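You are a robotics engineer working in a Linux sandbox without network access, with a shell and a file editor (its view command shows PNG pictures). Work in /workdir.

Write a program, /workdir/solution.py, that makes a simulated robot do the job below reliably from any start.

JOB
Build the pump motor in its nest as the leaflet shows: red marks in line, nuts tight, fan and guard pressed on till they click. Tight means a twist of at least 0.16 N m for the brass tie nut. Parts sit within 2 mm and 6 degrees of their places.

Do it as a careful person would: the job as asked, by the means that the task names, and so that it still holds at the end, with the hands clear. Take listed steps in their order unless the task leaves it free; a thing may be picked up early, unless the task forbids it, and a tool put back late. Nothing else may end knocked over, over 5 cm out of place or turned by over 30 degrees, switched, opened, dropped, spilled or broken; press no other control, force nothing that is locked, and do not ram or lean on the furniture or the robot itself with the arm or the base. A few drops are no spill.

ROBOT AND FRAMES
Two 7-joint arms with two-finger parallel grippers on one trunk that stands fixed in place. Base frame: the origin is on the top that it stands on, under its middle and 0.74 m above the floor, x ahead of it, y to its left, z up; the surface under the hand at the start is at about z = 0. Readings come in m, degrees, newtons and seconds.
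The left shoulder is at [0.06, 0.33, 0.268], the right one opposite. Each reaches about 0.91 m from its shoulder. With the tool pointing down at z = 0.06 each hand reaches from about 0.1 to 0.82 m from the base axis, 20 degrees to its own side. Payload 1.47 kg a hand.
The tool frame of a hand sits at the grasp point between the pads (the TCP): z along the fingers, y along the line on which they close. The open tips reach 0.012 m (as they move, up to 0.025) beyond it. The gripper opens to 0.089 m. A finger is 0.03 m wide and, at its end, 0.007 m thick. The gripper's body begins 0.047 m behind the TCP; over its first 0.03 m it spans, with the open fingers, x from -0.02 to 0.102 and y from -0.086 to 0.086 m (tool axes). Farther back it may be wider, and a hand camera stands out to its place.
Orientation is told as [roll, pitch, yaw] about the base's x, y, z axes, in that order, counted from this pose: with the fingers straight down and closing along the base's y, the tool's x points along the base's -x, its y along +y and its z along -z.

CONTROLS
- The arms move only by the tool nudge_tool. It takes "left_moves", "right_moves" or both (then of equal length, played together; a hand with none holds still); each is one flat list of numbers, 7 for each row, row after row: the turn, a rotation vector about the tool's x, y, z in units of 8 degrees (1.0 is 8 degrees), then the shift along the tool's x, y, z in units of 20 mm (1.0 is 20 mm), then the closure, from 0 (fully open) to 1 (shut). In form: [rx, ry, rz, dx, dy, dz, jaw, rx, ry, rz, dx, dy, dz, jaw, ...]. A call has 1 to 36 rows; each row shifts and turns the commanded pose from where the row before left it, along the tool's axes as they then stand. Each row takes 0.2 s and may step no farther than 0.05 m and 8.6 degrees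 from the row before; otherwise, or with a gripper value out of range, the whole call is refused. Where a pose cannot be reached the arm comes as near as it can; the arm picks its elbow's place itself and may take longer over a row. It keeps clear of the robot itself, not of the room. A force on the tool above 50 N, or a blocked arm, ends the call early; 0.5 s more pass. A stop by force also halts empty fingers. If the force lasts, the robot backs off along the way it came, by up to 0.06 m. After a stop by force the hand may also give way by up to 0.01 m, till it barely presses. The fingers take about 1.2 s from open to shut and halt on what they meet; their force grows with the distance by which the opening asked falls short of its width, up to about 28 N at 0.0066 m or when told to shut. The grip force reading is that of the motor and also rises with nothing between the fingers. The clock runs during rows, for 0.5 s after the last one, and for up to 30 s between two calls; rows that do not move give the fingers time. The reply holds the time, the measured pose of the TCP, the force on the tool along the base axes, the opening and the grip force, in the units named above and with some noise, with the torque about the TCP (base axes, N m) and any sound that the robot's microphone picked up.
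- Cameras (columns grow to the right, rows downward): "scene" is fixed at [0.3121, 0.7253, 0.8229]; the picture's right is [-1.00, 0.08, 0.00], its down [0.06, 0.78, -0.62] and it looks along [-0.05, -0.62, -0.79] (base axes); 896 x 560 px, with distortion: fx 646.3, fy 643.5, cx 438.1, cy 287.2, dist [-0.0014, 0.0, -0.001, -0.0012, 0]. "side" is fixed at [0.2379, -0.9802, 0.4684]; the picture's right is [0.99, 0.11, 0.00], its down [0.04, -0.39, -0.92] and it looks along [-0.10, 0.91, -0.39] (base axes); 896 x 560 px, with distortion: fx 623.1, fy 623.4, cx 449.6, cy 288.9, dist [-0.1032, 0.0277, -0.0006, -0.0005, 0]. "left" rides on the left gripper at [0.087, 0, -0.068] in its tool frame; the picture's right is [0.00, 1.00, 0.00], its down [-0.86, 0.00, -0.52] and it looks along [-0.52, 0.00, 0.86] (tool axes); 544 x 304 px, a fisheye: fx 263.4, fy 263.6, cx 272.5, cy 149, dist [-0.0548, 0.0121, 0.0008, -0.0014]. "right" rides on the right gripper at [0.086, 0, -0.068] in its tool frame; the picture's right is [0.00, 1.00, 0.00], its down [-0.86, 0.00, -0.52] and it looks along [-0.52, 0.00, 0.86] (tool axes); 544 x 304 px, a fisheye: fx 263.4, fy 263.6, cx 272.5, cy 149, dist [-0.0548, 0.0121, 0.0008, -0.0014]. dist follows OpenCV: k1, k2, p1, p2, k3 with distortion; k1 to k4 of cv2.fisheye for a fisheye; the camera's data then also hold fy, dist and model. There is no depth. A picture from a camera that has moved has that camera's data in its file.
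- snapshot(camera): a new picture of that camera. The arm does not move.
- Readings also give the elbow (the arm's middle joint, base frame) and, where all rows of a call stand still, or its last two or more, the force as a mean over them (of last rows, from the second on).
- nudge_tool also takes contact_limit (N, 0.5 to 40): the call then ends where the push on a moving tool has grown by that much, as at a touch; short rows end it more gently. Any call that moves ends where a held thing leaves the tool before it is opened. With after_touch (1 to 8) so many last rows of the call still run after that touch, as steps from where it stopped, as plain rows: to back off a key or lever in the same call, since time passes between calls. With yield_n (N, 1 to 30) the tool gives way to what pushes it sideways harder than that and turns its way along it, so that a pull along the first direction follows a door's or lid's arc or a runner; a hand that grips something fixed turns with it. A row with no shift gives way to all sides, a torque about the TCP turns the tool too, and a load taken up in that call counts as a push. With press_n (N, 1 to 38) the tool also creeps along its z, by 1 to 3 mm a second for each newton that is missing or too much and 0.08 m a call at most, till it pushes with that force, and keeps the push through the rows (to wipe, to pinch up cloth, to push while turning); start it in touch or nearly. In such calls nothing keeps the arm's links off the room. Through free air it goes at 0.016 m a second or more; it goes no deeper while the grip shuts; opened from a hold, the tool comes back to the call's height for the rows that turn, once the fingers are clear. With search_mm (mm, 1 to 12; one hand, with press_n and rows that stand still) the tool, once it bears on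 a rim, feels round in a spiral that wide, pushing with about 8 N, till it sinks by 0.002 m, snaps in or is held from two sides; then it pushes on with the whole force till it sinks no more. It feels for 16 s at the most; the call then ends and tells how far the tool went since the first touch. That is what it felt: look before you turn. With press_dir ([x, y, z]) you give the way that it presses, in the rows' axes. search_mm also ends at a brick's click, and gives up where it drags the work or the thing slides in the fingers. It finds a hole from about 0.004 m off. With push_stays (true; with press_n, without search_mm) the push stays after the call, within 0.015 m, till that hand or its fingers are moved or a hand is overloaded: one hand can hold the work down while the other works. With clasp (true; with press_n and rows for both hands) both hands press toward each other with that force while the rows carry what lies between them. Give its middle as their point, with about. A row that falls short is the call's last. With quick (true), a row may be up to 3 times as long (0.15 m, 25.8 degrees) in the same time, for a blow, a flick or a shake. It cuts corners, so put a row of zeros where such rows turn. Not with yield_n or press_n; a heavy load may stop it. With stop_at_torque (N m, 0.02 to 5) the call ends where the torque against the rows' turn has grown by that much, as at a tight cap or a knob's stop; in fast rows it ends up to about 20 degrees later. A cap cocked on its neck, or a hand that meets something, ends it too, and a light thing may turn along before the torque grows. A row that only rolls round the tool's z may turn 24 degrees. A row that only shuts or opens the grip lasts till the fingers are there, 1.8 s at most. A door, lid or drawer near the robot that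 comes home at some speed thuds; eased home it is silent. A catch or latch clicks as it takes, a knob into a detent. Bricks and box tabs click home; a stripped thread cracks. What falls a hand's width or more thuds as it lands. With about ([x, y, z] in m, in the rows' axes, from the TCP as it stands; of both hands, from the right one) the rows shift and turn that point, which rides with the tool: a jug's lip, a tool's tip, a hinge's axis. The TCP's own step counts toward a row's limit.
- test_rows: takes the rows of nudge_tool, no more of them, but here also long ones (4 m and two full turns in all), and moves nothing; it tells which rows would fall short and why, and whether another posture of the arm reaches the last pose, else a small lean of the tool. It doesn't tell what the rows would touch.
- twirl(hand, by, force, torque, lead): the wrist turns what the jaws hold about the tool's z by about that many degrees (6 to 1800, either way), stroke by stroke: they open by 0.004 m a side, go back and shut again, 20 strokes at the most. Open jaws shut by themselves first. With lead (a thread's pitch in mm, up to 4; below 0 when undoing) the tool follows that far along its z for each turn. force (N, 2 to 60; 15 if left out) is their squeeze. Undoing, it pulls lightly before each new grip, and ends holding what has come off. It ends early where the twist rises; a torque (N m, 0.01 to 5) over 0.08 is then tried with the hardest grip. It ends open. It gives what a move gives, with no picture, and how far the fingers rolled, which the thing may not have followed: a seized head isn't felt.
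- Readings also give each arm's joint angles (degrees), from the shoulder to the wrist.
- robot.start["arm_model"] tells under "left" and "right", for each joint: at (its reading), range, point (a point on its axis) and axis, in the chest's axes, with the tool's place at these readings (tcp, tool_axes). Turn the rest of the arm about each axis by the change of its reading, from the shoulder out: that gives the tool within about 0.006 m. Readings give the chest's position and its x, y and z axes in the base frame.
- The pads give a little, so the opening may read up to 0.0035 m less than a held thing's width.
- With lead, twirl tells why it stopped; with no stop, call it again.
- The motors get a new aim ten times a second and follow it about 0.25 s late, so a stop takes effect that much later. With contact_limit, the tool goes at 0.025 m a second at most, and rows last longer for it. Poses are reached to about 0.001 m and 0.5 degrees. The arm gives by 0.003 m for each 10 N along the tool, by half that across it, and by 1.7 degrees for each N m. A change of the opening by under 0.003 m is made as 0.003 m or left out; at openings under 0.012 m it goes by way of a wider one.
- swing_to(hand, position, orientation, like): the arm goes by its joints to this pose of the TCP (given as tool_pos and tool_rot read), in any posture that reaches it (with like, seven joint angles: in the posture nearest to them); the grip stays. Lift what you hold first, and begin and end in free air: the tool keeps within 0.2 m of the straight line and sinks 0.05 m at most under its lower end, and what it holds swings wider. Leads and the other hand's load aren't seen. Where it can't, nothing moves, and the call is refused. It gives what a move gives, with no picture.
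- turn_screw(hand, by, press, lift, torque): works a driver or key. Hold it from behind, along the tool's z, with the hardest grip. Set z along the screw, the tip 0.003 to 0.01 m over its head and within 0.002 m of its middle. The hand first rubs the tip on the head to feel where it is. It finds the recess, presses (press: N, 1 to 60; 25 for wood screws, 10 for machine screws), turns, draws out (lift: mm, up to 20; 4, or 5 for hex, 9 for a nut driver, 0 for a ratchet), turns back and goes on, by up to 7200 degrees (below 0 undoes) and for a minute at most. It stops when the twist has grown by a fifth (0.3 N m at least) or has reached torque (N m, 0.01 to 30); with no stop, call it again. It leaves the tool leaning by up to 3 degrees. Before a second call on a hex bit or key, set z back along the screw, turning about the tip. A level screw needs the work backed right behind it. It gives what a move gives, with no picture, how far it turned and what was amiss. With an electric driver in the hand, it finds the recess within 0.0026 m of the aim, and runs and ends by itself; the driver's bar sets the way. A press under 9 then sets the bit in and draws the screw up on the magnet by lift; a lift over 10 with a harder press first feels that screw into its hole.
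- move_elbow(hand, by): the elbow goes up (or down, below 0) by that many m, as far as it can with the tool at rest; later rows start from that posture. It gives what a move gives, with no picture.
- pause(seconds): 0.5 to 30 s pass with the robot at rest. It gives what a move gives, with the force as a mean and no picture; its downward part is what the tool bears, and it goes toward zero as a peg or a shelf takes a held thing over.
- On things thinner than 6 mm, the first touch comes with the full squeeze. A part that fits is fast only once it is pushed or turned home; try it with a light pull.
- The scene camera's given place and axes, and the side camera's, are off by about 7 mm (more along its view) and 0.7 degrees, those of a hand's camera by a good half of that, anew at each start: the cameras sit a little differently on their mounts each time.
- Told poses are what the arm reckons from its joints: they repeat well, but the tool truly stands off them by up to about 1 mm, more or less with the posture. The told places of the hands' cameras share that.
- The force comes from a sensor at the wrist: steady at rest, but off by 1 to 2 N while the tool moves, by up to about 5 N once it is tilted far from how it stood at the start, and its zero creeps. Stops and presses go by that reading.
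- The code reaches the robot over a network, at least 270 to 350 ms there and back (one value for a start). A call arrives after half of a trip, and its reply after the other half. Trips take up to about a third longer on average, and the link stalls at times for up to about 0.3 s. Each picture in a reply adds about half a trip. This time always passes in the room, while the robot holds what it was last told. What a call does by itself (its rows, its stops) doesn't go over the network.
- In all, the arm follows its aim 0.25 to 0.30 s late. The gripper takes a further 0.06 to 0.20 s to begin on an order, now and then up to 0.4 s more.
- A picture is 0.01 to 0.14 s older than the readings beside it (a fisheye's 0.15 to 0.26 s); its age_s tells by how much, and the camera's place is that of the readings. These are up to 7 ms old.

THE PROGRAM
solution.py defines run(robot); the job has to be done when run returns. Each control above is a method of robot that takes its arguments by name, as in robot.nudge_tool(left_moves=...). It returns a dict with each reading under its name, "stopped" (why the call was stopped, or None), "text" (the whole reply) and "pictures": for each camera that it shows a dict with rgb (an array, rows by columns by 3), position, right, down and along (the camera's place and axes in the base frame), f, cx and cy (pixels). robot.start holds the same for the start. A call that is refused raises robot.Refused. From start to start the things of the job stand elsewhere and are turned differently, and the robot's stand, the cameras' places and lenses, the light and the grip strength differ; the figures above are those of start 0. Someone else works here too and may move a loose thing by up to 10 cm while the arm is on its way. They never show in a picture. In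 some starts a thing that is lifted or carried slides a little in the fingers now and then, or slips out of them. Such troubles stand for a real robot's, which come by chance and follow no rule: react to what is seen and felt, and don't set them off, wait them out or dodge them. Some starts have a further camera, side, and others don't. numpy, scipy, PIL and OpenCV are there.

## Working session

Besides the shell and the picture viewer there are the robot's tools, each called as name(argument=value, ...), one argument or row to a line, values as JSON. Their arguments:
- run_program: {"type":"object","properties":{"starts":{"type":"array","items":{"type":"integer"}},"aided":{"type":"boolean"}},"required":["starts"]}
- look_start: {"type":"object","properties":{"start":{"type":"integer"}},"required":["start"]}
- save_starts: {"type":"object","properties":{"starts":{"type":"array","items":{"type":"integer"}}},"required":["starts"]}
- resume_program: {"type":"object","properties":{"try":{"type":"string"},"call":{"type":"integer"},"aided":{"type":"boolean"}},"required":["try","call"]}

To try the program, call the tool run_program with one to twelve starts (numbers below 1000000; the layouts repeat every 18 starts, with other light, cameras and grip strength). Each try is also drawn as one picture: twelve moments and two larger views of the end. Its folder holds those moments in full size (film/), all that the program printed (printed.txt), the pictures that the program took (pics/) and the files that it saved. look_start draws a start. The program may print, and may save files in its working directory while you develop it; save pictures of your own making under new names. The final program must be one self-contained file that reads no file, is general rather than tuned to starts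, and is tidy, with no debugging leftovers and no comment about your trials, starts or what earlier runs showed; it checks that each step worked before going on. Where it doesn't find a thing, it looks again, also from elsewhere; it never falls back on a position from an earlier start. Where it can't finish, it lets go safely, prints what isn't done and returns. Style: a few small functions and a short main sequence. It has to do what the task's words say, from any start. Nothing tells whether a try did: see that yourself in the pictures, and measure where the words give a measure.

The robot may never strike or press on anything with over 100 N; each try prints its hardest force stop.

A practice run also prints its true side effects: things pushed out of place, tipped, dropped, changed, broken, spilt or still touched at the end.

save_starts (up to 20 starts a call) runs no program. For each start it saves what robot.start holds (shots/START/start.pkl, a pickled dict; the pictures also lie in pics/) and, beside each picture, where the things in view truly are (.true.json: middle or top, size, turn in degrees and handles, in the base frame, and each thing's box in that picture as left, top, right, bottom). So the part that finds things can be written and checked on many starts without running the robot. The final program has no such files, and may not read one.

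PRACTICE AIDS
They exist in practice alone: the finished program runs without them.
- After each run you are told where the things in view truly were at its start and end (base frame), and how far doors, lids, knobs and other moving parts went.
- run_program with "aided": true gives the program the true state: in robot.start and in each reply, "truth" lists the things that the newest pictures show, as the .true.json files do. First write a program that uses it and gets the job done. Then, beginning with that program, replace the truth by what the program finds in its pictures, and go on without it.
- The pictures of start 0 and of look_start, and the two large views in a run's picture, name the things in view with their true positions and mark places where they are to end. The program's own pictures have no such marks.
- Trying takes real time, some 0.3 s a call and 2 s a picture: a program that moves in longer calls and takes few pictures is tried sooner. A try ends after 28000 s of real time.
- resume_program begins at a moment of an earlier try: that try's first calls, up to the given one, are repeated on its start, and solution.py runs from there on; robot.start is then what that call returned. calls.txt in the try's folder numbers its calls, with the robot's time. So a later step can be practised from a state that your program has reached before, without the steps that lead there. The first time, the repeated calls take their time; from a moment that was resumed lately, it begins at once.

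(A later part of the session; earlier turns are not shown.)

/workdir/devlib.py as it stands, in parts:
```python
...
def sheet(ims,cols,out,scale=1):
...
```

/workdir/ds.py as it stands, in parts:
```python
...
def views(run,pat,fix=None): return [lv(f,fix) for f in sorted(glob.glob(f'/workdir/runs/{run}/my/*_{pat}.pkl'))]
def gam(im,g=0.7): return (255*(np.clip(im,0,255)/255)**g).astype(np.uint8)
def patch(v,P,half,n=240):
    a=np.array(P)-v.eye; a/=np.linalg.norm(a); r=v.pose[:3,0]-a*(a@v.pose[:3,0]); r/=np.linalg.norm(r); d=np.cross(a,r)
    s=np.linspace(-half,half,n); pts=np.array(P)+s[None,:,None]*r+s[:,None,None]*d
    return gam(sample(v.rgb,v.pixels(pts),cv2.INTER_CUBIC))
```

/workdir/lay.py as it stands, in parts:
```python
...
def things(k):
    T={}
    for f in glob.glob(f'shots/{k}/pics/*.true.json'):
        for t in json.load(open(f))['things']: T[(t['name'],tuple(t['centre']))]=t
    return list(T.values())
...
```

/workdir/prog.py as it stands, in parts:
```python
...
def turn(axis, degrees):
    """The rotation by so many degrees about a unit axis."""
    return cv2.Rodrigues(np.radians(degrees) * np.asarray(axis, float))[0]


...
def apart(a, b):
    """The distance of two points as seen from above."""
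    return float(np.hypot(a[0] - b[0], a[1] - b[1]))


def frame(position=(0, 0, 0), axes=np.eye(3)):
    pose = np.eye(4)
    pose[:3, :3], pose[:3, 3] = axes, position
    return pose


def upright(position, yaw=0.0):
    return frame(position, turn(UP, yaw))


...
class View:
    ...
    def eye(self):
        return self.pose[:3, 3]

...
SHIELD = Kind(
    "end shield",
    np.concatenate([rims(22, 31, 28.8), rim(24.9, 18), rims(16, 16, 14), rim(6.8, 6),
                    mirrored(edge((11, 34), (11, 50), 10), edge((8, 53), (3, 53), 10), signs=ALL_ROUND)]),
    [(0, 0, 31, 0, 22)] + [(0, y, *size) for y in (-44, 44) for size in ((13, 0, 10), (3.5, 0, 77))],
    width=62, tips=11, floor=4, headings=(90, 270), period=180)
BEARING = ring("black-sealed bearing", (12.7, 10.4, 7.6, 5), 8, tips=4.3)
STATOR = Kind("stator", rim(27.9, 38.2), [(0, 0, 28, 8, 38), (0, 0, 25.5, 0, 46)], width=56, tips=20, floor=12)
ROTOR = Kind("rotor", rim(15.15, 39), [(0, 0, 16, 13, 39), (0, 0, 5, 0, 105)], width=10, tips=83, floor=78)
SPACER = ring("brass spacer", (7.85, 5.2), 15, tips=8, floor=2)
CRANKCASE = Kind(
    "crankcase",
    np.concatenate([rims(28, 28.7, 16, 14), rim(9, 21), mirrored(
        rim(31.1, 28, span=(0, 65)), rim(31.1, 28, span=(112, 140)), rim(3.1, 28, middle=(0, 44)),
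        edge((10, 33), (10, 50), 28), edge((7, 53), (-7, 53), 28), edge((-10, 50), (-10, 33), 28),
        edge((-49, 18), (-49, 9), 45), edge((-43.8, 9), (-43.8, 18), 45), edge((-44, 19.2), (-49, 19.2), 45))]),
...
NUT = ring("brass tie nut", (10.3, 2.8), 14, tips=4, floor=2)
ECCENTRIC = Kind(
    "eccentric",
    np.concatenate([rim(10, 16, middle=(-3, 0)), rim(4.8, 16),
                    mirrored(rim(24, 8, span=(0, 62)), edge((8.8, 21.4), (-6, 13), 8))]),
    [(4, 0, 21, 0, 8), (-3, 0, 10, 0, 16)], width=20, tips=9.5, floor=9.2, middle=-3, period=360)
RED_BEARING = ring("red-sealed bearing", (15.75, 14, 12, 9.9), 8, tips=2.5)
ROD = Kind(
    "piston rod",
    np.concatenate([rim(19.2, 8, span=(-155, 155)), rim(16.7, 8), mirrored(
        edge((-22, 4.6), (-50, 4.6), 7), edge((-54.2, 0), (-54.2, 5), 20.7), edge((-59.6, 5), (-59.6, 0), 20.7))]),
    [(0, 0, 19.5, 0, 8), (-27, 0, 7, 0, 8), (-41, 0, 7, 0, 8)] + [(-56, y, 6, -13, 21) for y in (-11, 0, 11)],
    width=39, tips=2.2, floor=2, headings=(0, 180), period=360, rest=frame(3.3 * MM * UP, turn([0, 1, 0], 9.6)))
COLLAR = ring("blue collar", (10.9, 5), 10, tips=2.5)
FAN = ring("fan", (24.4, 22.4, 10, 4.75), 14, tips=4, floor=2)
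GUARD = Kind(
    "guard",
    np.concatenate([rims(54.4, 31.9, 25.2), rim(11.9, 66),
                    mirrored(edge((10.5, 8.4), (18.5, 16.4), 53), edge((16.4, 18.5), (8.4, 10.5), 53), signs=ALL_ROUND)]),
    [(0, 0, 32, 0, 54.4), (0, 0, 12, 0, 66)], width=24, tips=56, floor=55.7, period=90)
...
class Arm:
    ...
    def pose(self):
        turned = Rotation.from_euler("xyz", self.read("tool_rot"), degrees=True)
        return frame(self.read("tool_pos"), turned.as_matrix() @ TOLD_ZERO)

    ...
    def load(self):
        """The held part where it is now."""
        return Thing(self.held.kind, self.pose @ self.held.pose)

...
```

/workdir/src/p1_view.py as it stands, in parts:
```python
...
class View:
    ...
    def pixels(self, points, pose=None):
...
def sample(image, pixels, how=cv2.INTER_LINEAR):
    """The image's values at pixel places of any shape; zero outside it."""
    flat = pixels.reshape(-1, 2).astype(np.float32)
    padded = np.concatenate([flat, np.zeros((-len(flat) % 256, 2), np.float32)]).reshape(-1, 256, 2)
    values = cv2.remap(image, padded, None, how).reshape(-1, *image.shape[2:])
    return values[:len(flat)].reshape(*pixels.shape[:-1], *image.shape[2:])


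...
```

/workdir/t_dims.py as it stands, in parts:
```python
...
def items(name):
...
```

```bash
cd /workdir; cat ds.py lay.py fake.py /tmp/t3.py; ls runs/010_start18/my
```

```text
from prog import *
import pickle,glob
from types import SimpleNamespace
from devlib import sheet
from lay import things
np.set_printoptions(precision=4,suppress=True,linewidth=200)
def lv(f,fix=None):
    d=pickle.load(open(f,'rb')); h=d['camera']; r=d['read']
    if h in('left','right'):
        tool=frame(r[h+'_tool_pos'],Rotation.from_euler('xyz',r[h+'_tool_rot'],degrees=True).as_matrix()@TOLD_ZERO)
        v=View(d['picture'],SimpleNamespace(mount=fix[h+'_mount'] if fix and h+'_mount' in fix else inv(tool)@told_place(d['picture'])@(np.eye(4) if fix is None else fix[h]),pose=tool,gap=r[h+'_finger_gap'],name=h))
    else: v=View(d['picture'])
    v.hand=h; v.tag=d['tag']; v.truth=d['truth']; v.file=f
    return v
def views(run,pat,fix=None): return [lv(f,fix) for f in sorted(glob.glob(f'/workdir/runs/{run}/my/*_{pat}.pkl'))]
def gam(im,g=0.7): return (255*(np.clip(im,0,255)/255)**g).astype(np.uint8)
def patch(v,P,half,n=240):
    a=np.array(P)-v.eye; a/=np.linalg.norm(a); r=v.pose[:3,0]-a*(a@v.pose[:3,0]); r/=np.linalg.norm(r); d=np.cross(a,r)
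    s=np.linspace(-half,half,n); pts=np.array(P)+s[None,:,None]*r+s[:,None,None]*d
    return gam(sample(v.rgb,v.pixels(pts),cv2.INTER_CUBIC))
from devlib import *
import json
def things(k):
    T={}
    for f in glob.glob(f'shots/{k}/pics/*.true.json'):
        for t in json.load(open(f))['things']: T[(t['name'],tuple(t['centre']))]=t
    return list(T.values())
if __name__=='__main__':
  ims=[]
  for k in range(18):
    c=load(f'shots/{k}/pics/000_scene.png')
    res=0.004;W,H=400,280
    im=plane(c,[0.3,0,0],[0,-1,0],[-1,0,0],W,H,res,cv2.INTER_AREA).copy()
    def px(p): return (int(-p[1]/res+W/2),int(-(p[0]-0.3)/res+H/2))
    for t in things(k):
        box=cv2.boxPoints(((t['centre'][0],t['centre'][1]),(t['size'][0],t['size'][1]),t['yaw']))
        cv2.polylines(im,[np.array([px(b) for b in box])],True,(255,255,0),1)
    for s in(-1,1):
        cv2.circle(im,px([0.06,0.33*s]),int(0.21/res),(255,0,0),1); cv2.circle(im,px([0.06,0.33*s]),int(0.72/res),(255,0,255),1)
    cv2.circle(im,px([0,0]),int(0.045/res),(0,255,255),1)
    cv2.putText(im,str(k),(5,20),0,0.7,(255,255,255),2)
    ims.append(im)
  sheet(ims,5,'v/a.png')
"""offline stand-in robot: kinematics only"""
import pickle, numpy as np, sys, os
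sys.path.insert(0,'/workdir')
import prog
from scipy.spatial.transform import Rotation
class Fake:
    class Refused(Exception): pass
    def __init__(s,k):
        s.start=pickle.load(open(f'/workdir/shots/{k}/start.pkl','rb')); s.r=dict(s.start); s.r['text']=''; s.swings=0
    def swing_to(s,hand,position,orientation,like):
        s.swings+=1
        s.r=dict(s.r); s.r[hand+'_tool_pos']=list(position); s.r[hand+'_tool_rot']=list(np.round(orientation,2)); s.r[hand+'_joint angles']=list(like); return s.r
    def nudge_tool(s,**kw): return s.r
    def snapshot(s,camera): return dict(pictures={camera:s.start['pictures'][camera]})
import sys,os,time; sys.path.insert(0,'/workdir')
from fake import *
import solution, prog
from prog import *
for k in map(int,sys.argv[1:]):
    os.makedirs(f'/tmp/f_start{k}',exist_ok=True); os.chdir(f'/tmp/f_start{k}'); f=Fake(k)
    solution.calibrate=lambda V,N:(V[0].arm.mount,N,1)
    t=time.time(); cell=solution.setup(f); print(k,'setup',round(time.time()-t,1),f.swings,open('log.txt').read().count('NOLOOK'),end=': ')
    t0=time.time()
    for step in STEPS:
        ts=[t for t in cell.things if t.kind is step.kind]
        if not ts: print('?',end=' '); cell.built.append(Thing(step.kind,cell.motor@step.seat)); continue
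        thing=ts[0]
        p=plan_taking(cell,step,thing)
        print(step.kind.name.split()[-1][:4],(p[0].name[0]+('' if p[4] else f'*{180-tilt_of(p[1]):.0f}')) if p else 'NONE',end='; ')
        cell.things.remove(thing); cell.built.append(Thing(step.kind,cell.motor@step.seat))
    print(round(time.time()-t0,1))
0004_calleft0.pkl
0006_calleft1.pkl
0008_calleft2.pkl
0010_calleft3.pkl
0012_calleft4.pkl
0014_calleft5.pkl
0019_calright0.pkl
0021_calright1.pkl
0023_calright2.pkl
0025_calright3.pkl
0027_calright4.pkl
0029_calright5.pkl
0032_survey0.pkl
0036_survey1.pkl
0042_survey2.pkl
0045_survey3.pkl
0047_survey4.pkl
0049_survey5.pkl
0051_survey6.pkl
0053_survey7.pkl
0055_survey8.pkl
0070_survey10.pkl
0073_survey11.pkl
0075_top_small-stator.pkl
0077_top_brass-spacer.pkl
0079_top_black-sealed-bearing.pkl
0081_top_black-sealed-bearing.pkl
0085_top_four-legged-guard.pkl
0089_top_end-shield.pkl
0091_top_small-rotor.pkl
0095_top_flanged-crankcase.pkl
0097_top_white-fan.pkl
0099_top_brass-tie-nut.pkl
0101_top_blue-collar.pkl
0103_top_brass-tie-nut.pkl
0105_top_red-sealed-bearing.pkl
0108_top_weighted-eccentric.pkl
0115_top_piston-rod.pkl
start.pkl
```

```bash
cd /workdir; grep -B4 -A6 "left the tool" runs/012_start17/log.txt | cut -c1-300; grep -h inhand runs/012_start17/log.txt runs/012_start6/log.txt | paste - - - | cut -c1-220
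```

```text
107 161.5 nudge r press_n=22 p[256.6 -58.5 53.9] r[0.1 0.1 -179.9] F[-5.03 -3.86 19.04] g13.6  
tips z 0.028625356517131245
108 snap right s1in
TRUE shie -0.0,1.1 z10 y180 t0; bear -0.0,1.1 z21 y-126 t0
109 163.1 nudge r  p[255.8 -60.1 55.0] r[0.1 0.0 -179.9] F[-0.2 -0.1 -0.2] g11.6  stopped in row 1 (right hand): the held thing left the tool; the commanded pose is now the measured one
110 165.4 nudge r  p[255.2 -60.5 148.6] r[0.1 0.1 -180.0] F[0.1 0.2 -0.1] g11.6  
111 166.4 nudge r  p[255.2 -60.4 148.2] r[0.1 0.0 -179.9] F[-0.09 -0.03 -0.24] g11.6  
112 snap right s1after
TRUE shie -0.0,1.1 z10 y180 t0; bear -0.0,1.1 z21 y-126 t0
== 2 at call 112
113 169.1 swing r  p[176.1 101.4 91.6] r[0.1 19.7 -105.1] F[0.5 0.0 -0.1] g11.6 q[64 1 11 150 -1 9 1] 
inhand [-0.13  0.01  0.51] [0.05 0.01 0.4 ] 0.28	inhand [0.08 0.06 0.15] [-0.02  0.08  0.2 ] 0.28	inhand [0.06 0.06 0.16] [0.   0.03 0.23] 0.29
inhand [-0.24 -0.01 -0.35] [-0.01 -0.02 -0.  ] 0.74	inhand [-0.17  0.02 -0.43] [-0.02 -0.02 -0.  ] 0.79	inhand [-0.17  0.01 -0.46] [-0.02 -0.03 -0.  ] 0.78
inhand [-0.14 -1.13  0.15] [0.   0.04 0.  ] 0.29	inhand [-0.72  0.13 -0.08] [-0.03  0.    0.  ] 0.38	inhand [-0.75 -0.17  0.06] [0.05 0.02 0.  ] 0.32
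inhand [-0.3  -0.34  0.21] [-0. -0. -0.] 0.85	inhand [-0.17 -0.26  0.16] [ 0.02  0.   -0.  ] 0.76	inhand [-0.16 -0.2   0.2 ] [ 0.01  0.   -0.  ] 0.71
inhand [-0.14  0.39 -0.17] [ 0.   -0.04 -0.  ] 0.57	inhand [-0.34  0.34 -0.04] [ 0.01 -0.01  0.  ] 0.57	inhand [-0.31  0.29 -0.06] [ 0.01 -0.01 -0.  ] 0.56
inhand [-0.11  0.52  0.23] [ 0.06  0.17 -0.73] 0.44	inhand [0.09 0.36 0.04] [ 0.03 -0.01 -0.02] 0.55	inhand [-0.18  0.38  0.26] [ 0.08  0.02 -0.05] 0.53
inhand [-0.04  0.38  0.13] [ 0.02  0.03 -0.14] 0.55	inhand [-0.02  0.48  0.05] [ 0.02  0.02 -0.  ] 0.79	inhand [ 0.05  0.33 -0.19] [-0.   -0.03 -0.  ] 0.93
inhand [-0.05  0.34 -0.13] [-0.01 -0.02 -0.  ] 0.93	inhand [-0.04  0.34 -0.13] [-0.01 -0.02 -0.  ] 0.92	inhand [ 0.37  0.4  -0.32] [ 0.   -0.07  0.  ] 0.82
inhand [ 0.36  0.39 -0.3 ] [-0.   -0.06  0.  ] 0.87	inhand [ 0.36  0.39 -0.31] [-0.   -0.06  0.  ] 0.89	inhand [ 0.3   0.07 -0.39] [-0.02 -0.07  0.  ] 0.61
inhand [ 0.29 -0.   -0.19] [-0.02 -0.01 -0.  ] 0.7	inhand [ 0.22  0.02 -0.1 ] [-0.02 -0.   -0.  ] 0.69	inhand [ 0.28  0.   -0.16] [-0.02 -0.01 -0.  ] 0.72
inhand [ 0.19 -0.01 -0.22] [0.14 0.02 0.46] 0.47	inhand [ 0.07  0.02 -0.16] [ 0.04  0.02 -0.16] 0.47	inhand [ 0.18  0.03 -0.12] [ 0.02 -0.   -1.08] 0.4
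inhand [ 0.05  0.01 -0.05] [ 0.01  0.02 -0.78] 0.4	inhand [ 0.3  -0.   -0.64] [-0.05 -0.07 -0.  ] 0.7	inhand [ 0.36  0.01 -0.65] [-0.02 -0.12 -0.  ] 0.68
inhand [ 0.29  0.01 -0.62] [-0.02 -0.11 -0.  ] 0.69	inhand [ 1.13  0.   -1.11] [-0.09 -0.16 -0.25] 0.39	inhand [-0.34  0.41  0.15] [-0.03  0.06 -0.73] 0.36
inhand [-0.16  0.25  0.16] [ 0.05  0.07 -0.38] 0.42	inhand [-0.24  0.12  0.25] [ 0.06  0.06 -0.26] 0.41	inhand [-0.6  -0.23  0.01] [0.   0.02 0.  ] 0.48
inhand [-0.49  0.19  0.07] [0.   0.02 0.  ] 0.53	inhand [-0.44 -0.15  0.02] [-0.02  0.02  0.  ] 0.46	inhand [0.22 0.39 0.1 ] [-0.01 -0.03 -0.  ] 0.49
inhand [0.09 0.41 0.12] [-0.02  0.01 -0.  ] 0.54	inhand [0.16 0.34 0.1 ] [-0.06 -0.02 -0.  ] 0.54	inhand [ 0.91  0.68 -0.93] [ 0.03 -0.04  0.46] 0.37
inhand [ 0.17  0.29 -0.02] [-0.02 -0.07  0.85] 0.29	inhand [0.02 0.18 0.16] [-0.03 -0.05  1.07] 0.26	inhand [ 0.49 -0.23 -0.26] [ 0.13 -0.12  0.2 ] 0.33
inhand [ 0.59 -0.28 -0.44] [ 0.07 -0.14  0.2 ] 0.35	inhand [ 0.53 -0.29 -0.4 ] [ 0.04 -0.18  0.18] 0.34	inhand [-0.43 -0.28  0.18] [ 0.    0.05 -0.  ] 0.85
inhand [-0.44 -0.28  0.2 ] [-0.    0.05  0.  ] 0.84	inhand [-0.5  -0.28  0.24] [-0.    0.07  0.  ] 0.86	inhand [ 0.   -0.12  0.08] [-0.03  0.01  0.  ] 0.25
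inhand [-0.06 -0.42  0.39] [0.04 0.07 0.  ] 0.16	inhand [ 0.29  0.06 -0.06] [ 0.01 -0.02 -0.  ] 0.12	inhand [ 0.06 -0.52 -0.12] [-0.   -0.04 -0.  ] 0.71
inhand [ 0.02 -0.51 -0.11] [ 0.01 -0.02 -0.  ] 0.7	inhand [-0.07 -0.51 -0.  ] [-0.   -0.02 -0.  ] 0.71	inhand [-0.34 -0.22  0.06] [-0.01  0.02 -0.  ] 0.44
inhand [0.51 0.01 0.02] [ 0.01  0.   -0.  ] 0.73	inhand [ 0.46 -0.12 -0.14] [ 0.   -0.02  0.  ] 0.56	inhand [ 0.31 -0.24 -0.31] [-0.15  0.02  0.14] 0.46
inhand [ 0.17 -0.25 -0.27] [ 0.03 -0.03  0.07] 0.56	inhand [ 0.19 -0.22 -0.26] [-0.01  0.06  0.1 ] 0.54	inhand [ 0.07 -0.22 -0.17] [-0.04 -0.03  0.01] 0.57
inhand [ 0.05 -0.3  -0.14] [-0.   -0.02  0.  ] 0.86	inhand [ 0.01 -0.32 -0.14] [-0.   -0.02  0.  ] 0.85	inhand [-0.03 -0.31 -0.09] [-0.   -0.01  0.  ] 0.87
inhand [0. 0. 0.] [0. 0. 0.] 0.0	inhand [-0.  0.  0.] [0. 0. 0.] 0.0	inhand [ 0. -0. -0.] [0. 0. 0.] 0.0
inhand [-0.51 -0.31 -0.21] [-0.01 -0.03 -0.  ] 0.77	inhand [-0.64 -0.3  -0.14] [-0.02 -0.   -0.  ] 0.77	inhand [-0.59 -0.29 -0.21] [-0.01 -0.01 -0.  ] 0.76
inhand [-0.18 -0.14 -0.23] [-0.17  0.03 -0.46] 0.42	inhand [-0.35 -0.22 -0.05] [-0.    0.04 -1.01] 0.44	inhand [-0.37 -0.21 -0.3 ] [ 0.    0.02 -1.64] 0.56
inhand [-0.49 -0.2  -0.16] [-0.02  0.04 -0.13] 0.57	inhand [ 0.19 -0.45 -0.63] [-0.04 -0.11  0.01] 0.45	inhand [ 0.28 -0.47 -0.35] [-0.   -0.01  0.  ] 0.73
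inhand [ 0.18 -0.47 -0.23] [-0.02  0.01 -0.  ] 0.71	inhand [ 0.14 -0.45 -0.21] [-0.01  0.02 -0.  ] 0.71	inhand [-0.84  0.43  0.53] [0.05 0.15 0.68] 0.65
inhand [-0.79  0.32  0.49] [0.02 0.16 0.56] 0.66	inhand [-0.66  0.26  0.33] [0.05 0.06 0.47] 0.62	inhand [-1.33 -0.54  0.09] [ 0. -0. -0.] 0.43
inhand [-0.79 -0.41 -0.02] [ 0.01  0.01 -0.  ] 0.46	inhand [-1.32 -0.4   0.17] [ 0.01  0.06 -0.  ] 0.52	inhand [-1.32 -0.28  0.15] [ 0.    0.05 -0.  ] 0.52
inhand [ 0.64 -0.22 -0.49] [ 0.06 -0.08  0.  ] 0.5	inhand [ 0.72 -0.27 -0.56] [ 0.02 -0.08  0.  ] 0.52	inhand [ 0.41 -0.27 -0.4 ] [ 0.06 -0.03  0.  ] 0.51
inhand [ 0.62 -0.23 -0.28] [ 0.02  0.03 -0.28] 0.21	inhand [ 0.59 -0.01 -0.53] [-0.01 -0.   -0.96] 0.23	inhand [ 0.92 -0.02 -0.02] [-0.02 -0.01 -1.16] 0.4
```

View /workdir/runs/012_start6/film.png

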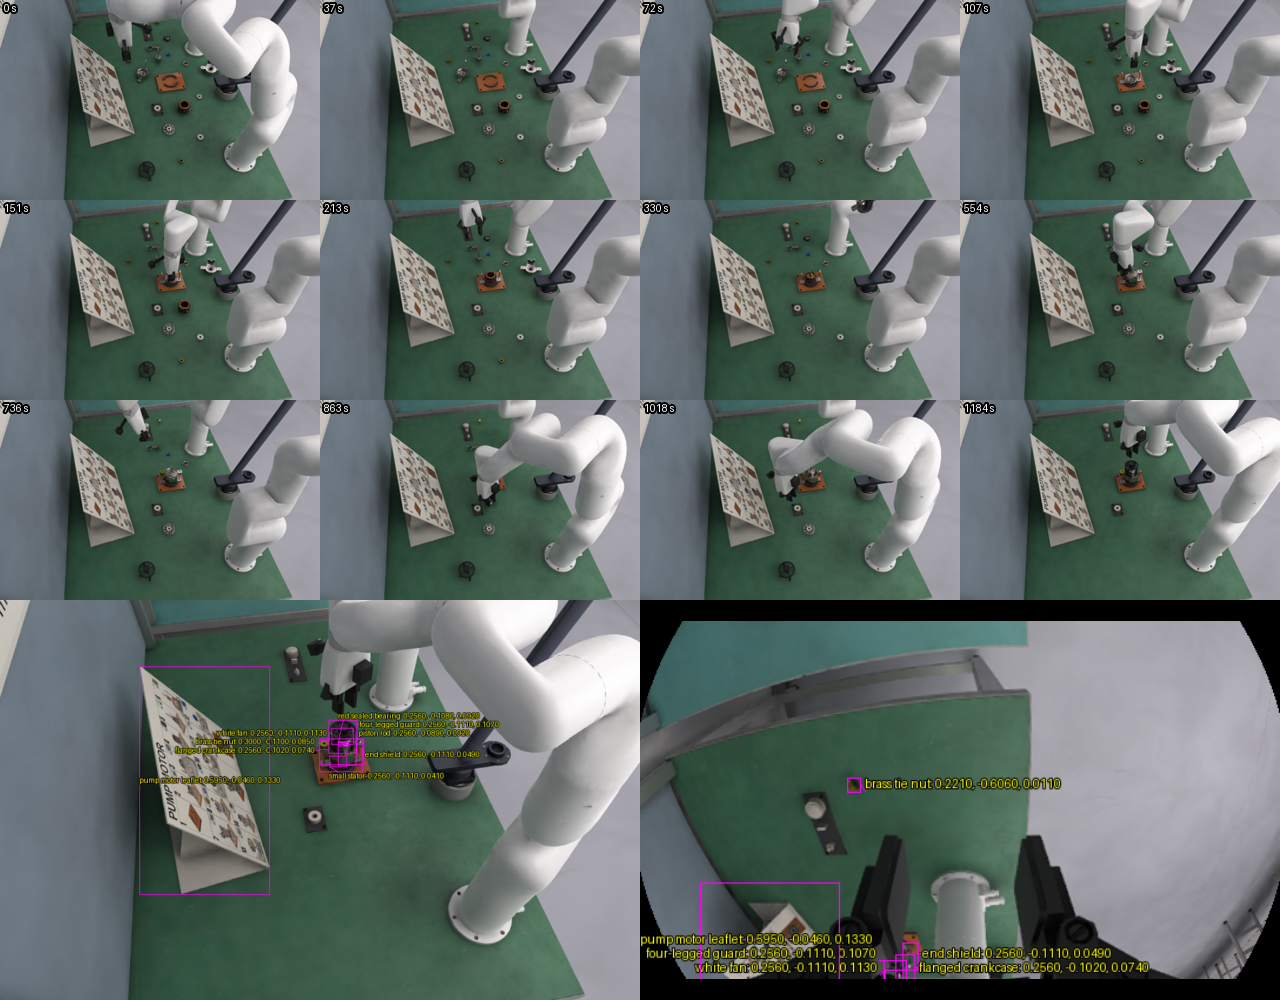

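```bash
cd /workdir; cat > /tmp/s1.py <<'E'
import sys; sys.path.insert(0,'/workdir')
from ds import *
print(sorted(set(t['name'] for k in range(18) for t in things(k))))
V=views('010_start18','survey*')
for v in V: print(v.tag,v.hand,v.eye.round(3),v.pose[:3,2].round(2))
sheet([gam(v.rgb) for v in V],3,'v/a.png')
c=pickle.load(open('runs/010_start18/cal.pkl','rb')) if glob.glob('runs/010_start18/cal.pkl') else None
print(c)
E
python /tmp/s1.py; ls runs/010_start18; cat mkcal.py; sed -n 1,60p runs/010_start18/solution.py
```

```text
['black-sealed bearing', 'blue collar', 'brass spacer', 'brass tie nut', 'end shield', 'flanged crankcase', 'four-legged guard', 'piston rod', 'pump motor leaflet', 'red-sealed bearing', 'small rotor', 'small stator', 'weighted eccentric', 'white fan']
survey0 right [ 0.339 -0.46   0.39 ] [-0.05  0.   -1.  ]
survey1 right [ 0.081 -0.46   0.39 ] [ 0.05  0.   -1.  ]
survey2 right [ 0.08  -0.259  0.43 ] [-0.    0.05 -1.  ]
survey3 right [ 0.34 -0.26  0.39] [-0.05  0.03 -1.  ]
survey4 right [ 0.339 -0.06   0.39 ] [-0.05 -0.03 -1.  ]
survey5 right [ 0.08  -0.06   0.389] [ 0.05 -0.03 -1.  ]
survey6 right [0.079 0.14  0.39 ] [ 0.   -0.06 -1.  ]
survey7 right [0.339 0.14  0.39 ] [-0.03 -0.05 -1.  ]
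survey8 right [0.34  0.339 0.389] [-0.03 -0.05 -1.  ]
survey10 left [0.08  0.54  0.389] [-0.05 -0.03 -1.  ]
survey11 left [0.34  0.54  0.389] [-0.05 -0.03 -1.  ]
{'left': array([[ 1.    ,  0.0035, -0.0025, -0.0011],
       [-0.0035,  1.    ,  0.0082, -0.0013],
       [ 0.0026, -0.0082,  1.    ,  0.0047],
       [ 0.    ,  0.    ,  0.    ,  1.    ]]), 'left_nest': array([[ 1.    , -0.0005,  0.    ,  0.2549],
       [ 0.0005,  1.    ,  0.    ,  0.0395],
       [ 0.    ,  0.    ,  1.    ,  0.    ],
       [ 0.    ,  0.    ,  0.    ,  1.    ]]), 'right': array([[ 1.    , -0.0064, -0.0019, -0.0018],
       [ 0.0064,  1.    ,  0.001 ,  0.0033],
       [ 0.0018, -0.001 ,  1.    ,  0.0013],
       [ 0.    ,  0.    ,  0.    ,  1.    ]]), 'right_nest': array([[ 1.    ,  0.0032,  0.    ,  0.2546],
       [-0.0032,  1.    ,  0.    ,  0.0396],
       [ 0.    ,  0.    ,  1.    ,  0.    ],
       [ 0.    ,  0.    ,  0.    ,  1.    ]])}
cal.pkl
calls.txt
film
film.png
log.txt
my
pics
printed.txt
solution.py
from t_cal import *
import time,sys
for d in sorted(glob.glob(f'runs/{sys.argv[1]}_*')):
    run=d[5:]; V,N=coarse(run); out={}
    for h in('left','right'):
        t=time.time(); W=[v for v in V if v.hand==h]
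        if not W: out[h]=np.eye(4); print(run,h,'none'); continue
        fix,n,w=calibrate(W,N); out[h]=fix; out[h+'_nest']=n
        print(run,h,len(W),(fix[:3,3]*1e3).round(1),np.degrees(cv2.Rodrigues(fix[:3,:3])[0][:,0]).round(2),(n[:2,3]*1e3).round(1),round(yaw_of(n),2),round(w,2),f'{time.time()-t:.1f}s')
    pickle.dump(out,open(f'{d}/cal.pkl','wb'))
import sys; sys.path.insert(0,'/workdir')
from prog import *
from dev import *
from lay import things
class Th:
    def __init__(s,t): s.t=t
    def cylinders(s):
        t=s.t; return np.array([[*t['centre'][:2],max(t['size'][:2])/2+0.003,0,t['foot_top_z'][1]]])
def run(robot):
    import lay; os.chdir('/workdir'); k=None
def run(robot):
    n=number(); cwd=os.getcwd(); os.chdir('/workdir'); T=things(n%18); os.chdir(cwd)
    spy=Spy(robot); cell=Cell(spy)
    L=[t for t in T if 'motor leaflet' in t['name']][0]
    cell.leaflet=upright([*L['centre'][:2],0],L['yaw']+90)
    N=spot_nest([View(p) for p in robot.start['pictures'].values()])[1]
    yaw=yaw_of(N)+round((L['yaw']+90-yaw_of(N))/90)*90
    cell.nest=upright(N[:3,3],yaw); N=cell.nest
    names=('shield','bearing','stator','rotor','spacer','crankcase','eccentric','rod','collar','nut','fan','guard')
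    parts=[t for t in T if t['name'].split()[-1] in names and apart(t['centre'],N[:3,3])<0.75]
    cell.things=[Th(t) for t in parts]
    spy.say('nest',N[:3,3],yaw)
    for arm in cell.arms:
        b=bearing(N[:3,3]-arm.shoulder)
        for i,(rel,h,pitch,aside) in enumerate([(-135,0.18,20,0),(-45,0.18,20,0),(0,0.26,12,0),(0,0.2,25,0.09),(45,0.18,20,0),(135,0.18,20,0)]):
            spy.tag=f'cal{arm.name}{i}'
            places=[(aside,b+rel,z) for z in (0,0.03,0.06,0.1)]
            a,v=cell.look_at(N[:3,3],h,pitch,[arm],[b+rel+d for d in(0,-15,15)],places)
            if a is None: spy.say('NOLOOK',spy.tag)
    pts=[carry(N,[x,y,0]) for y in (-0.5,-0.3,-0.1,0.1,0.3,0.5) for x in ((-0.16,0.1) if round(y*10)%4==1 else (0.1,-0.16))]
    for i,p in enumerate(pts):
        spy.tag=f'survey{i}'; p[0]=max(p[0],-0.08)
        a,v=cell.look_at(p,SURVEY_HEIGHT,SURVEY_PITCH)
        if a is None: spy.say('NOLOOK',spy.tag,p)
    for t in sorted(parts,key=lambda t:-t['centre'][1]):
        spy.tag='top_'+t['name'].replace(' ','-')
        a,v=cell.look_at(np.array([*t['centre'][:2],0.01]))
        if a is None: spy.say('NOLOOK',spy.tag,t['centre'])
    print('done',spy.last['clock'])
```

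View /workdir/v/a.png

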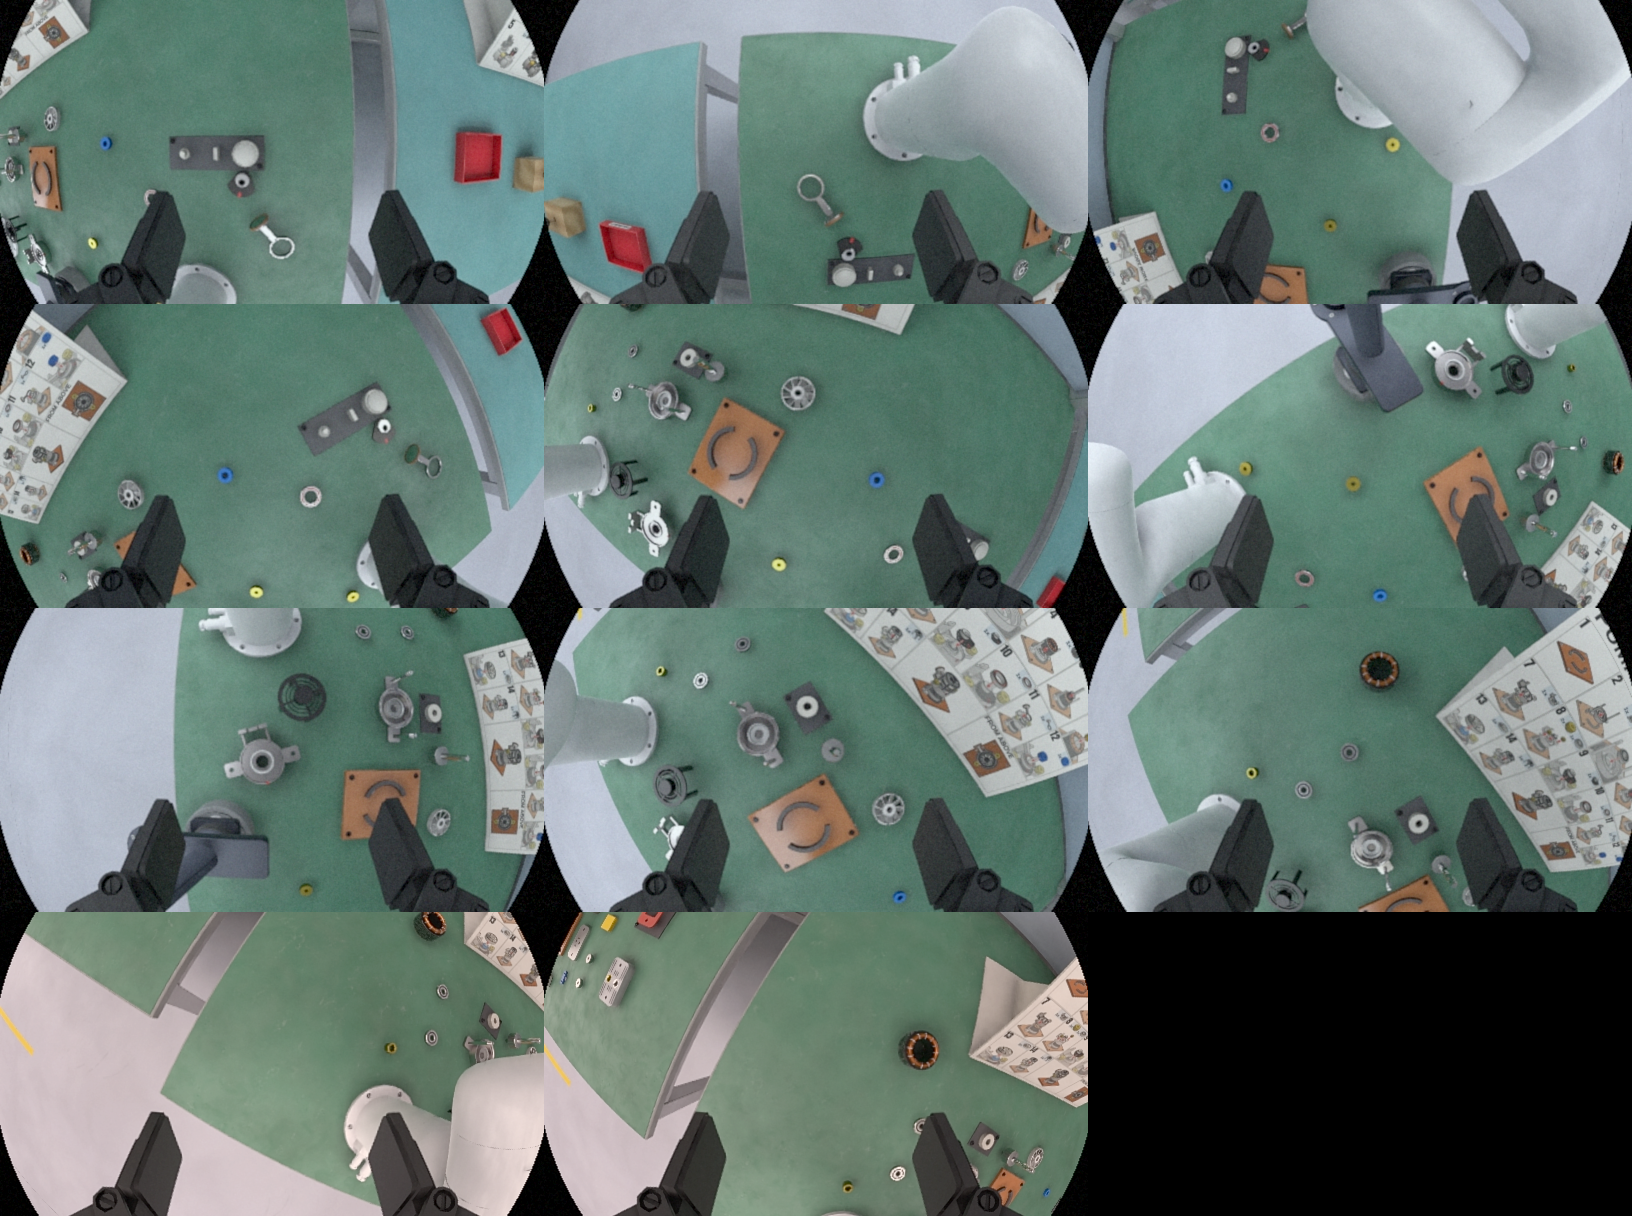

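```bash
cd /workdir; cat >> ds.py <<'E'
NAMES={'end shield':SHIELD,'black-sealed bearing':BEARING,'small stator':STATOR,'small rotor':ROTOR,'brass spacer':SPACER,'flanged crankcase':CRANKCASE,'weighted eccentric':ECCENTRIC,'red-sealed bearing':RED_BEARING,'piston rod':ROD,'blue collar':COLLAR,'brass tie nut':NUT,'white fan':FAN,'four-legged guard':GUARD}
def true_pose(t):
    k=NAMES[t['name']]; P=upright([*t['centre'][:2],t['foot_top_z'][0]],t['yaw'])
    if k is ROD: return upright([*t['centre'][:2],0],t['yaw'])@frame([0.0195,0,0.0033],turn([0,1,0],9.6))
    P=P@upright([{CRANKCASE:.009,ECCENTRIC:-.004}.get(k,0),0,0])
    return P if k.period else upright(P[:3,3])
RUNS=['010_start%d'%k for k in (18,20,22,25,29,31,32,33,34)]
def cal(run): return pickle.load(open(f'/workdir/runs/{run}/cal.pkl','rb'))
def parts(k,N): return [t for t in things(k%18) if t['name'] in NAMES and apart(t['centre'],N[:3,3])<0.75]
E
cat > /tmp/s2.py <<'E'
import sys; sys.path.insert(0,'/workdir')
from ds import *
ims=[]
for run in RUNS:
    c=cal(run); T=parts(int(run[9:]),c['left_nest']); V=views(run,'top_*',c)
    for name,k in NAMES.items():
        ts=[t for t in T if t['name']==name]
        if not ts: ims.append(np.zeros((130,130,3),np.uint8)); continue
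        P=np.array(ts[0]['centre']); v=min(V,key=lambda v:apart(v.eye,P)+(0 if name.replace(' ','-') in v.tag else 1))
        ims.append(patch(v,P,k.radius*(1.4 if k.radius<0.04 else 1.0),130))
sheet(ims,13,'v/a.png')
ims=[]
for run in RUNS:
    c=cal(run); T=parts(int(run[9:]),c['left_nest']); V=views(run,'survey*',c)
    for name,k in NAMES.items():
        ts=[t for t in T if t['name']==name]
        if not ts: ims.append(np.zeros((130,130,3),np.uint8)); continue
        P=np.array(ts[0]['centre']); v=min(V,key=lambda v:apart(v.eye,P)+(1-sample(v.usable,v.pixels(P[None]))[0]))
        ims.append(patch(v,P,k.radius*(1.4 if k.radius<0.04 else 1.0),130))
sheet(ims,13,'v/b.png')
E
python /tmp/s2.py
```

```text
(no output)
```

View /workdir/v/a.png

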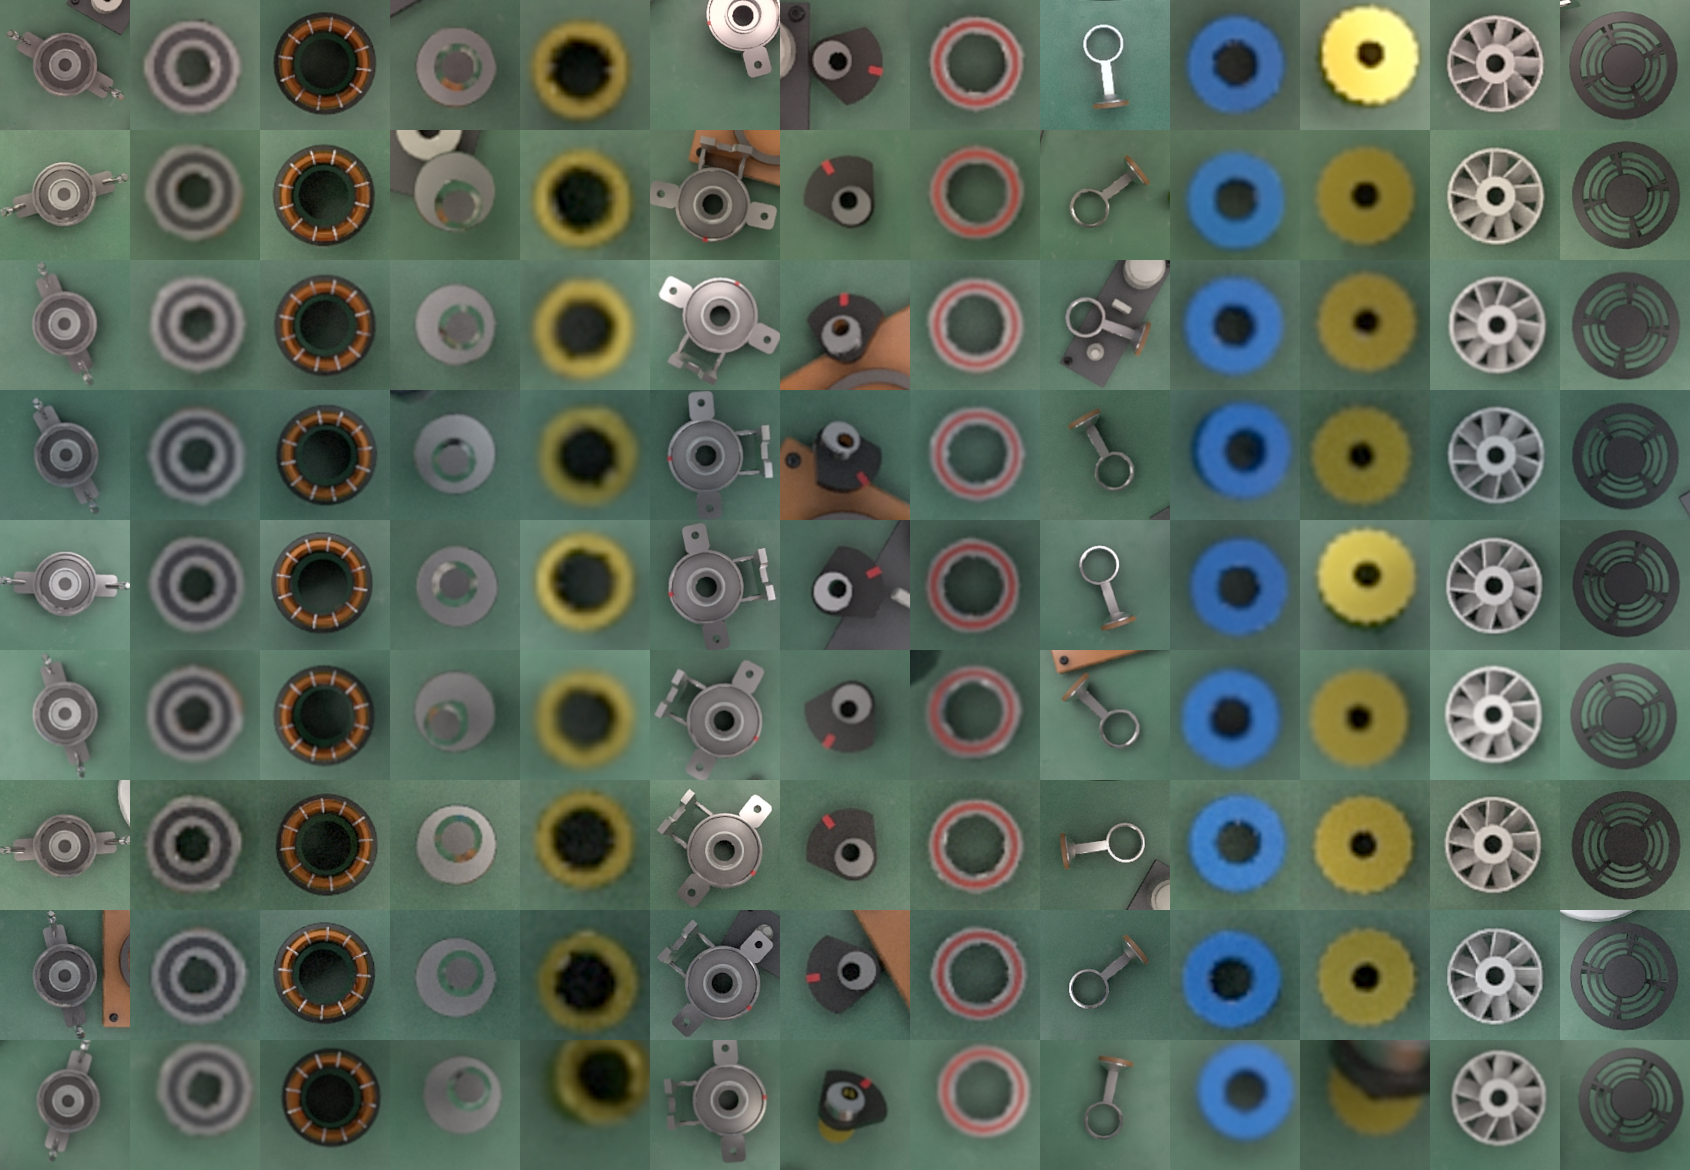

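View /workdir/v/b.png

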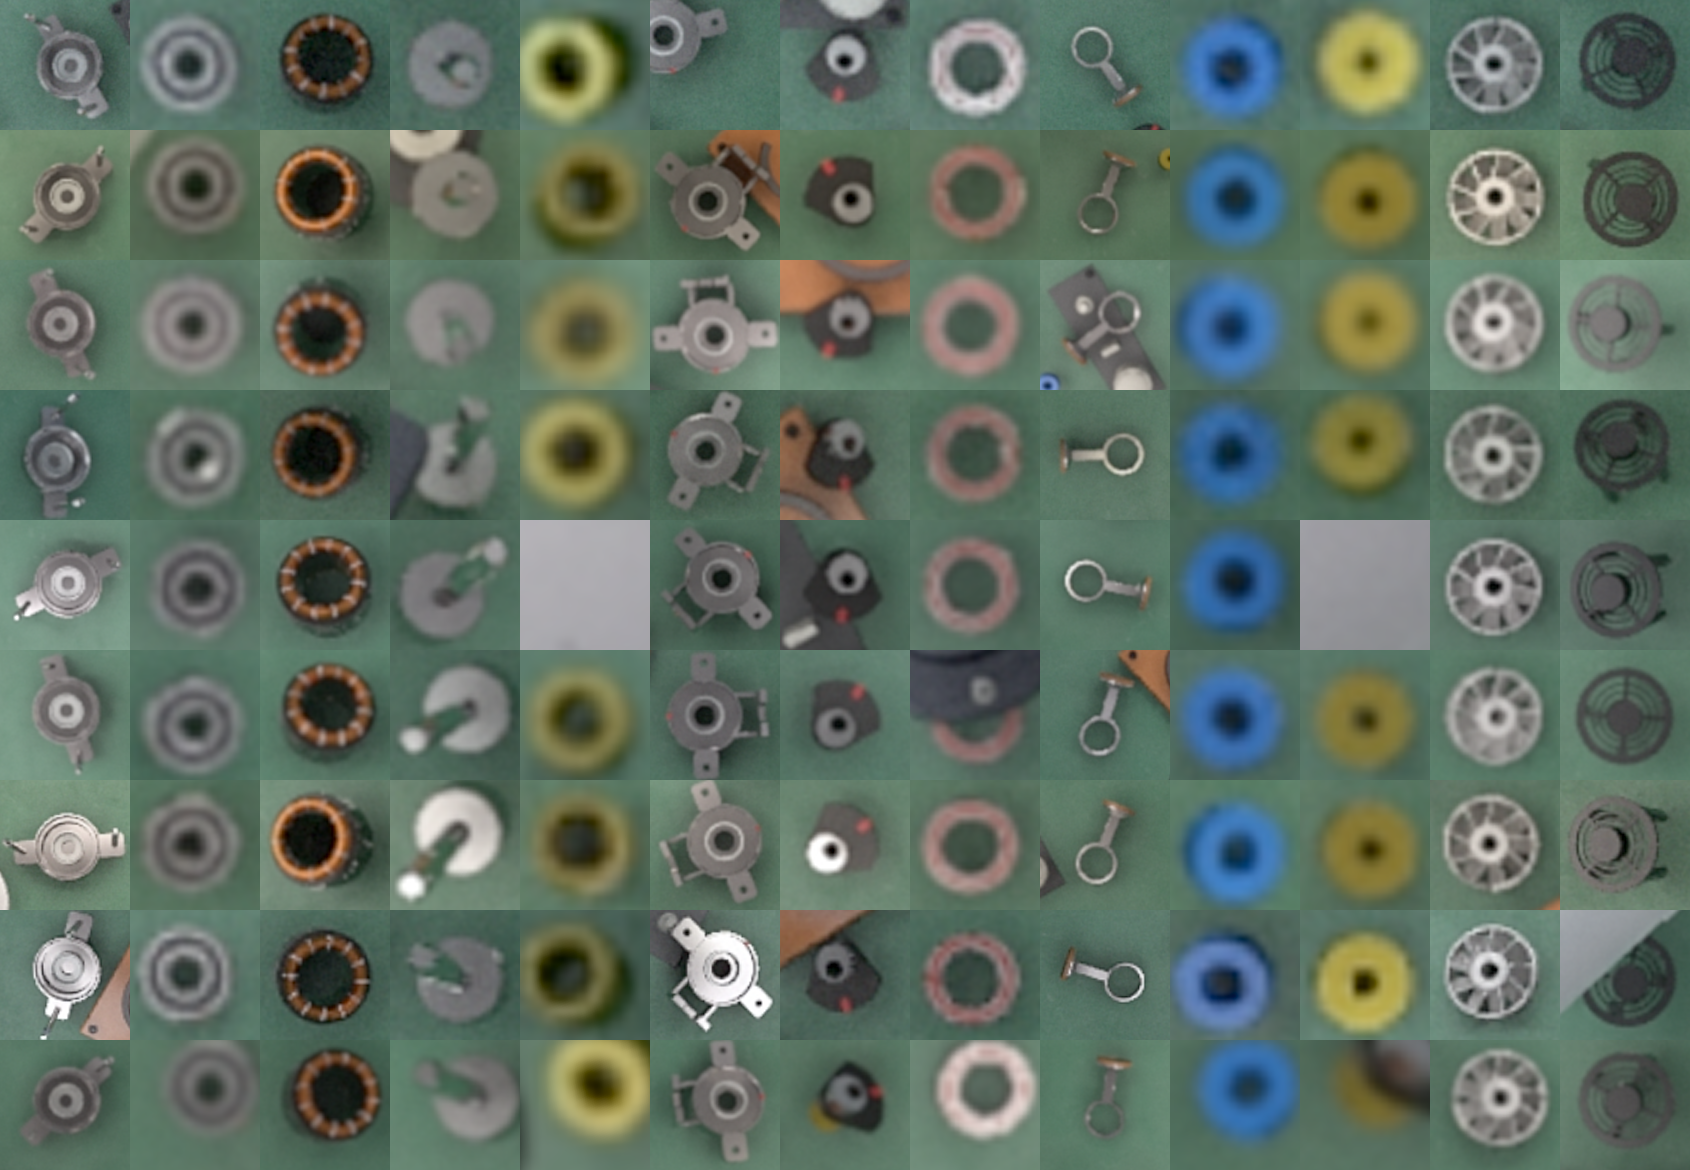

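```bash
cd /workdir; ls runs/006_start*/my runs/007_start*/my | grep -E 'show0|:' | tr '\n' ' '; cat t_show2.py | head -30
```

```text
runs/006_start12/my: crank_show0.json crank_show0.png runs/006_start14/my: collar_show0.json collar_show0.png red_show0.json red_show0.png rod_show0.json rod_show0.png runs/006_start15/my: rotor_show0.json rotor_show0.png runs/006_start7/my: black_show0.json black_show0.png shield_show0.json shield_show0.png stator_show0.json stator_show0.png runs/006_start9/my: eccentric_show0.json eccentric_show0.png runs/007_start17/my: nut_show0.json nut_show0.png spacer_show0.json spacer_show0.png runs/007_start6/my: fan_show0.json fan_show0.png guard_show0.json guard_show0.png runs/007_start7/my: crank_show0.json crank_show0.png runs/007_start8/my: eccentric_show0.json eccentric_show0.png from devlib import *
import sys
ims=[]
for spec in sys.argv[1:]:
    run,name,tags=spec.split('/')
    for tag in tags.split(','):
        tag=tag if not tag.isdigit() else 'show'+tag
        c=load(f'runs/{run}/my/{name}_{tag}.png')
        im=c['rgb']; im=(255*(im/255)**0.7).astype(np.uint8)
        ims.append(cv2.resize(im[:,120:424],None,fx=1.3,fy=1.3,interpolation=cv2.INTER_CUBIC))
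sheet(ims,4,'v/a.png')
```

```bash
cd /workdir; cat > /tmp/s3.py <<'E'
import sys; sys.path.insert(0,'/workdir')
from devlib import *
ims=[]
for run,name in (('007_start17','nut'),('007_start8','eccentric'),('007_start6','fan'),('007_start6','guard'),('006_start7','stator'),('006_start15','rotor'),('007_start7','crank')):
    for i in (0,2,4,5,7,9):
        try: c=load(f'runs/{run}/my/{name}_show{i}.png')
        except Exception as e: ims.append(np.zeros((228,280,3),np.uint8)); continue
        im=(255*(c['rgb']/255)**0.7).astype(np.uint8)
        ims.append(cv2.resize(im[30:274,122:422],(280,228),interpolation=cv2.INTER_CUBIC))
sheet(ims,6,'v/a.png')
E
python /tmp/s3.py
```

```text
(no output)
```

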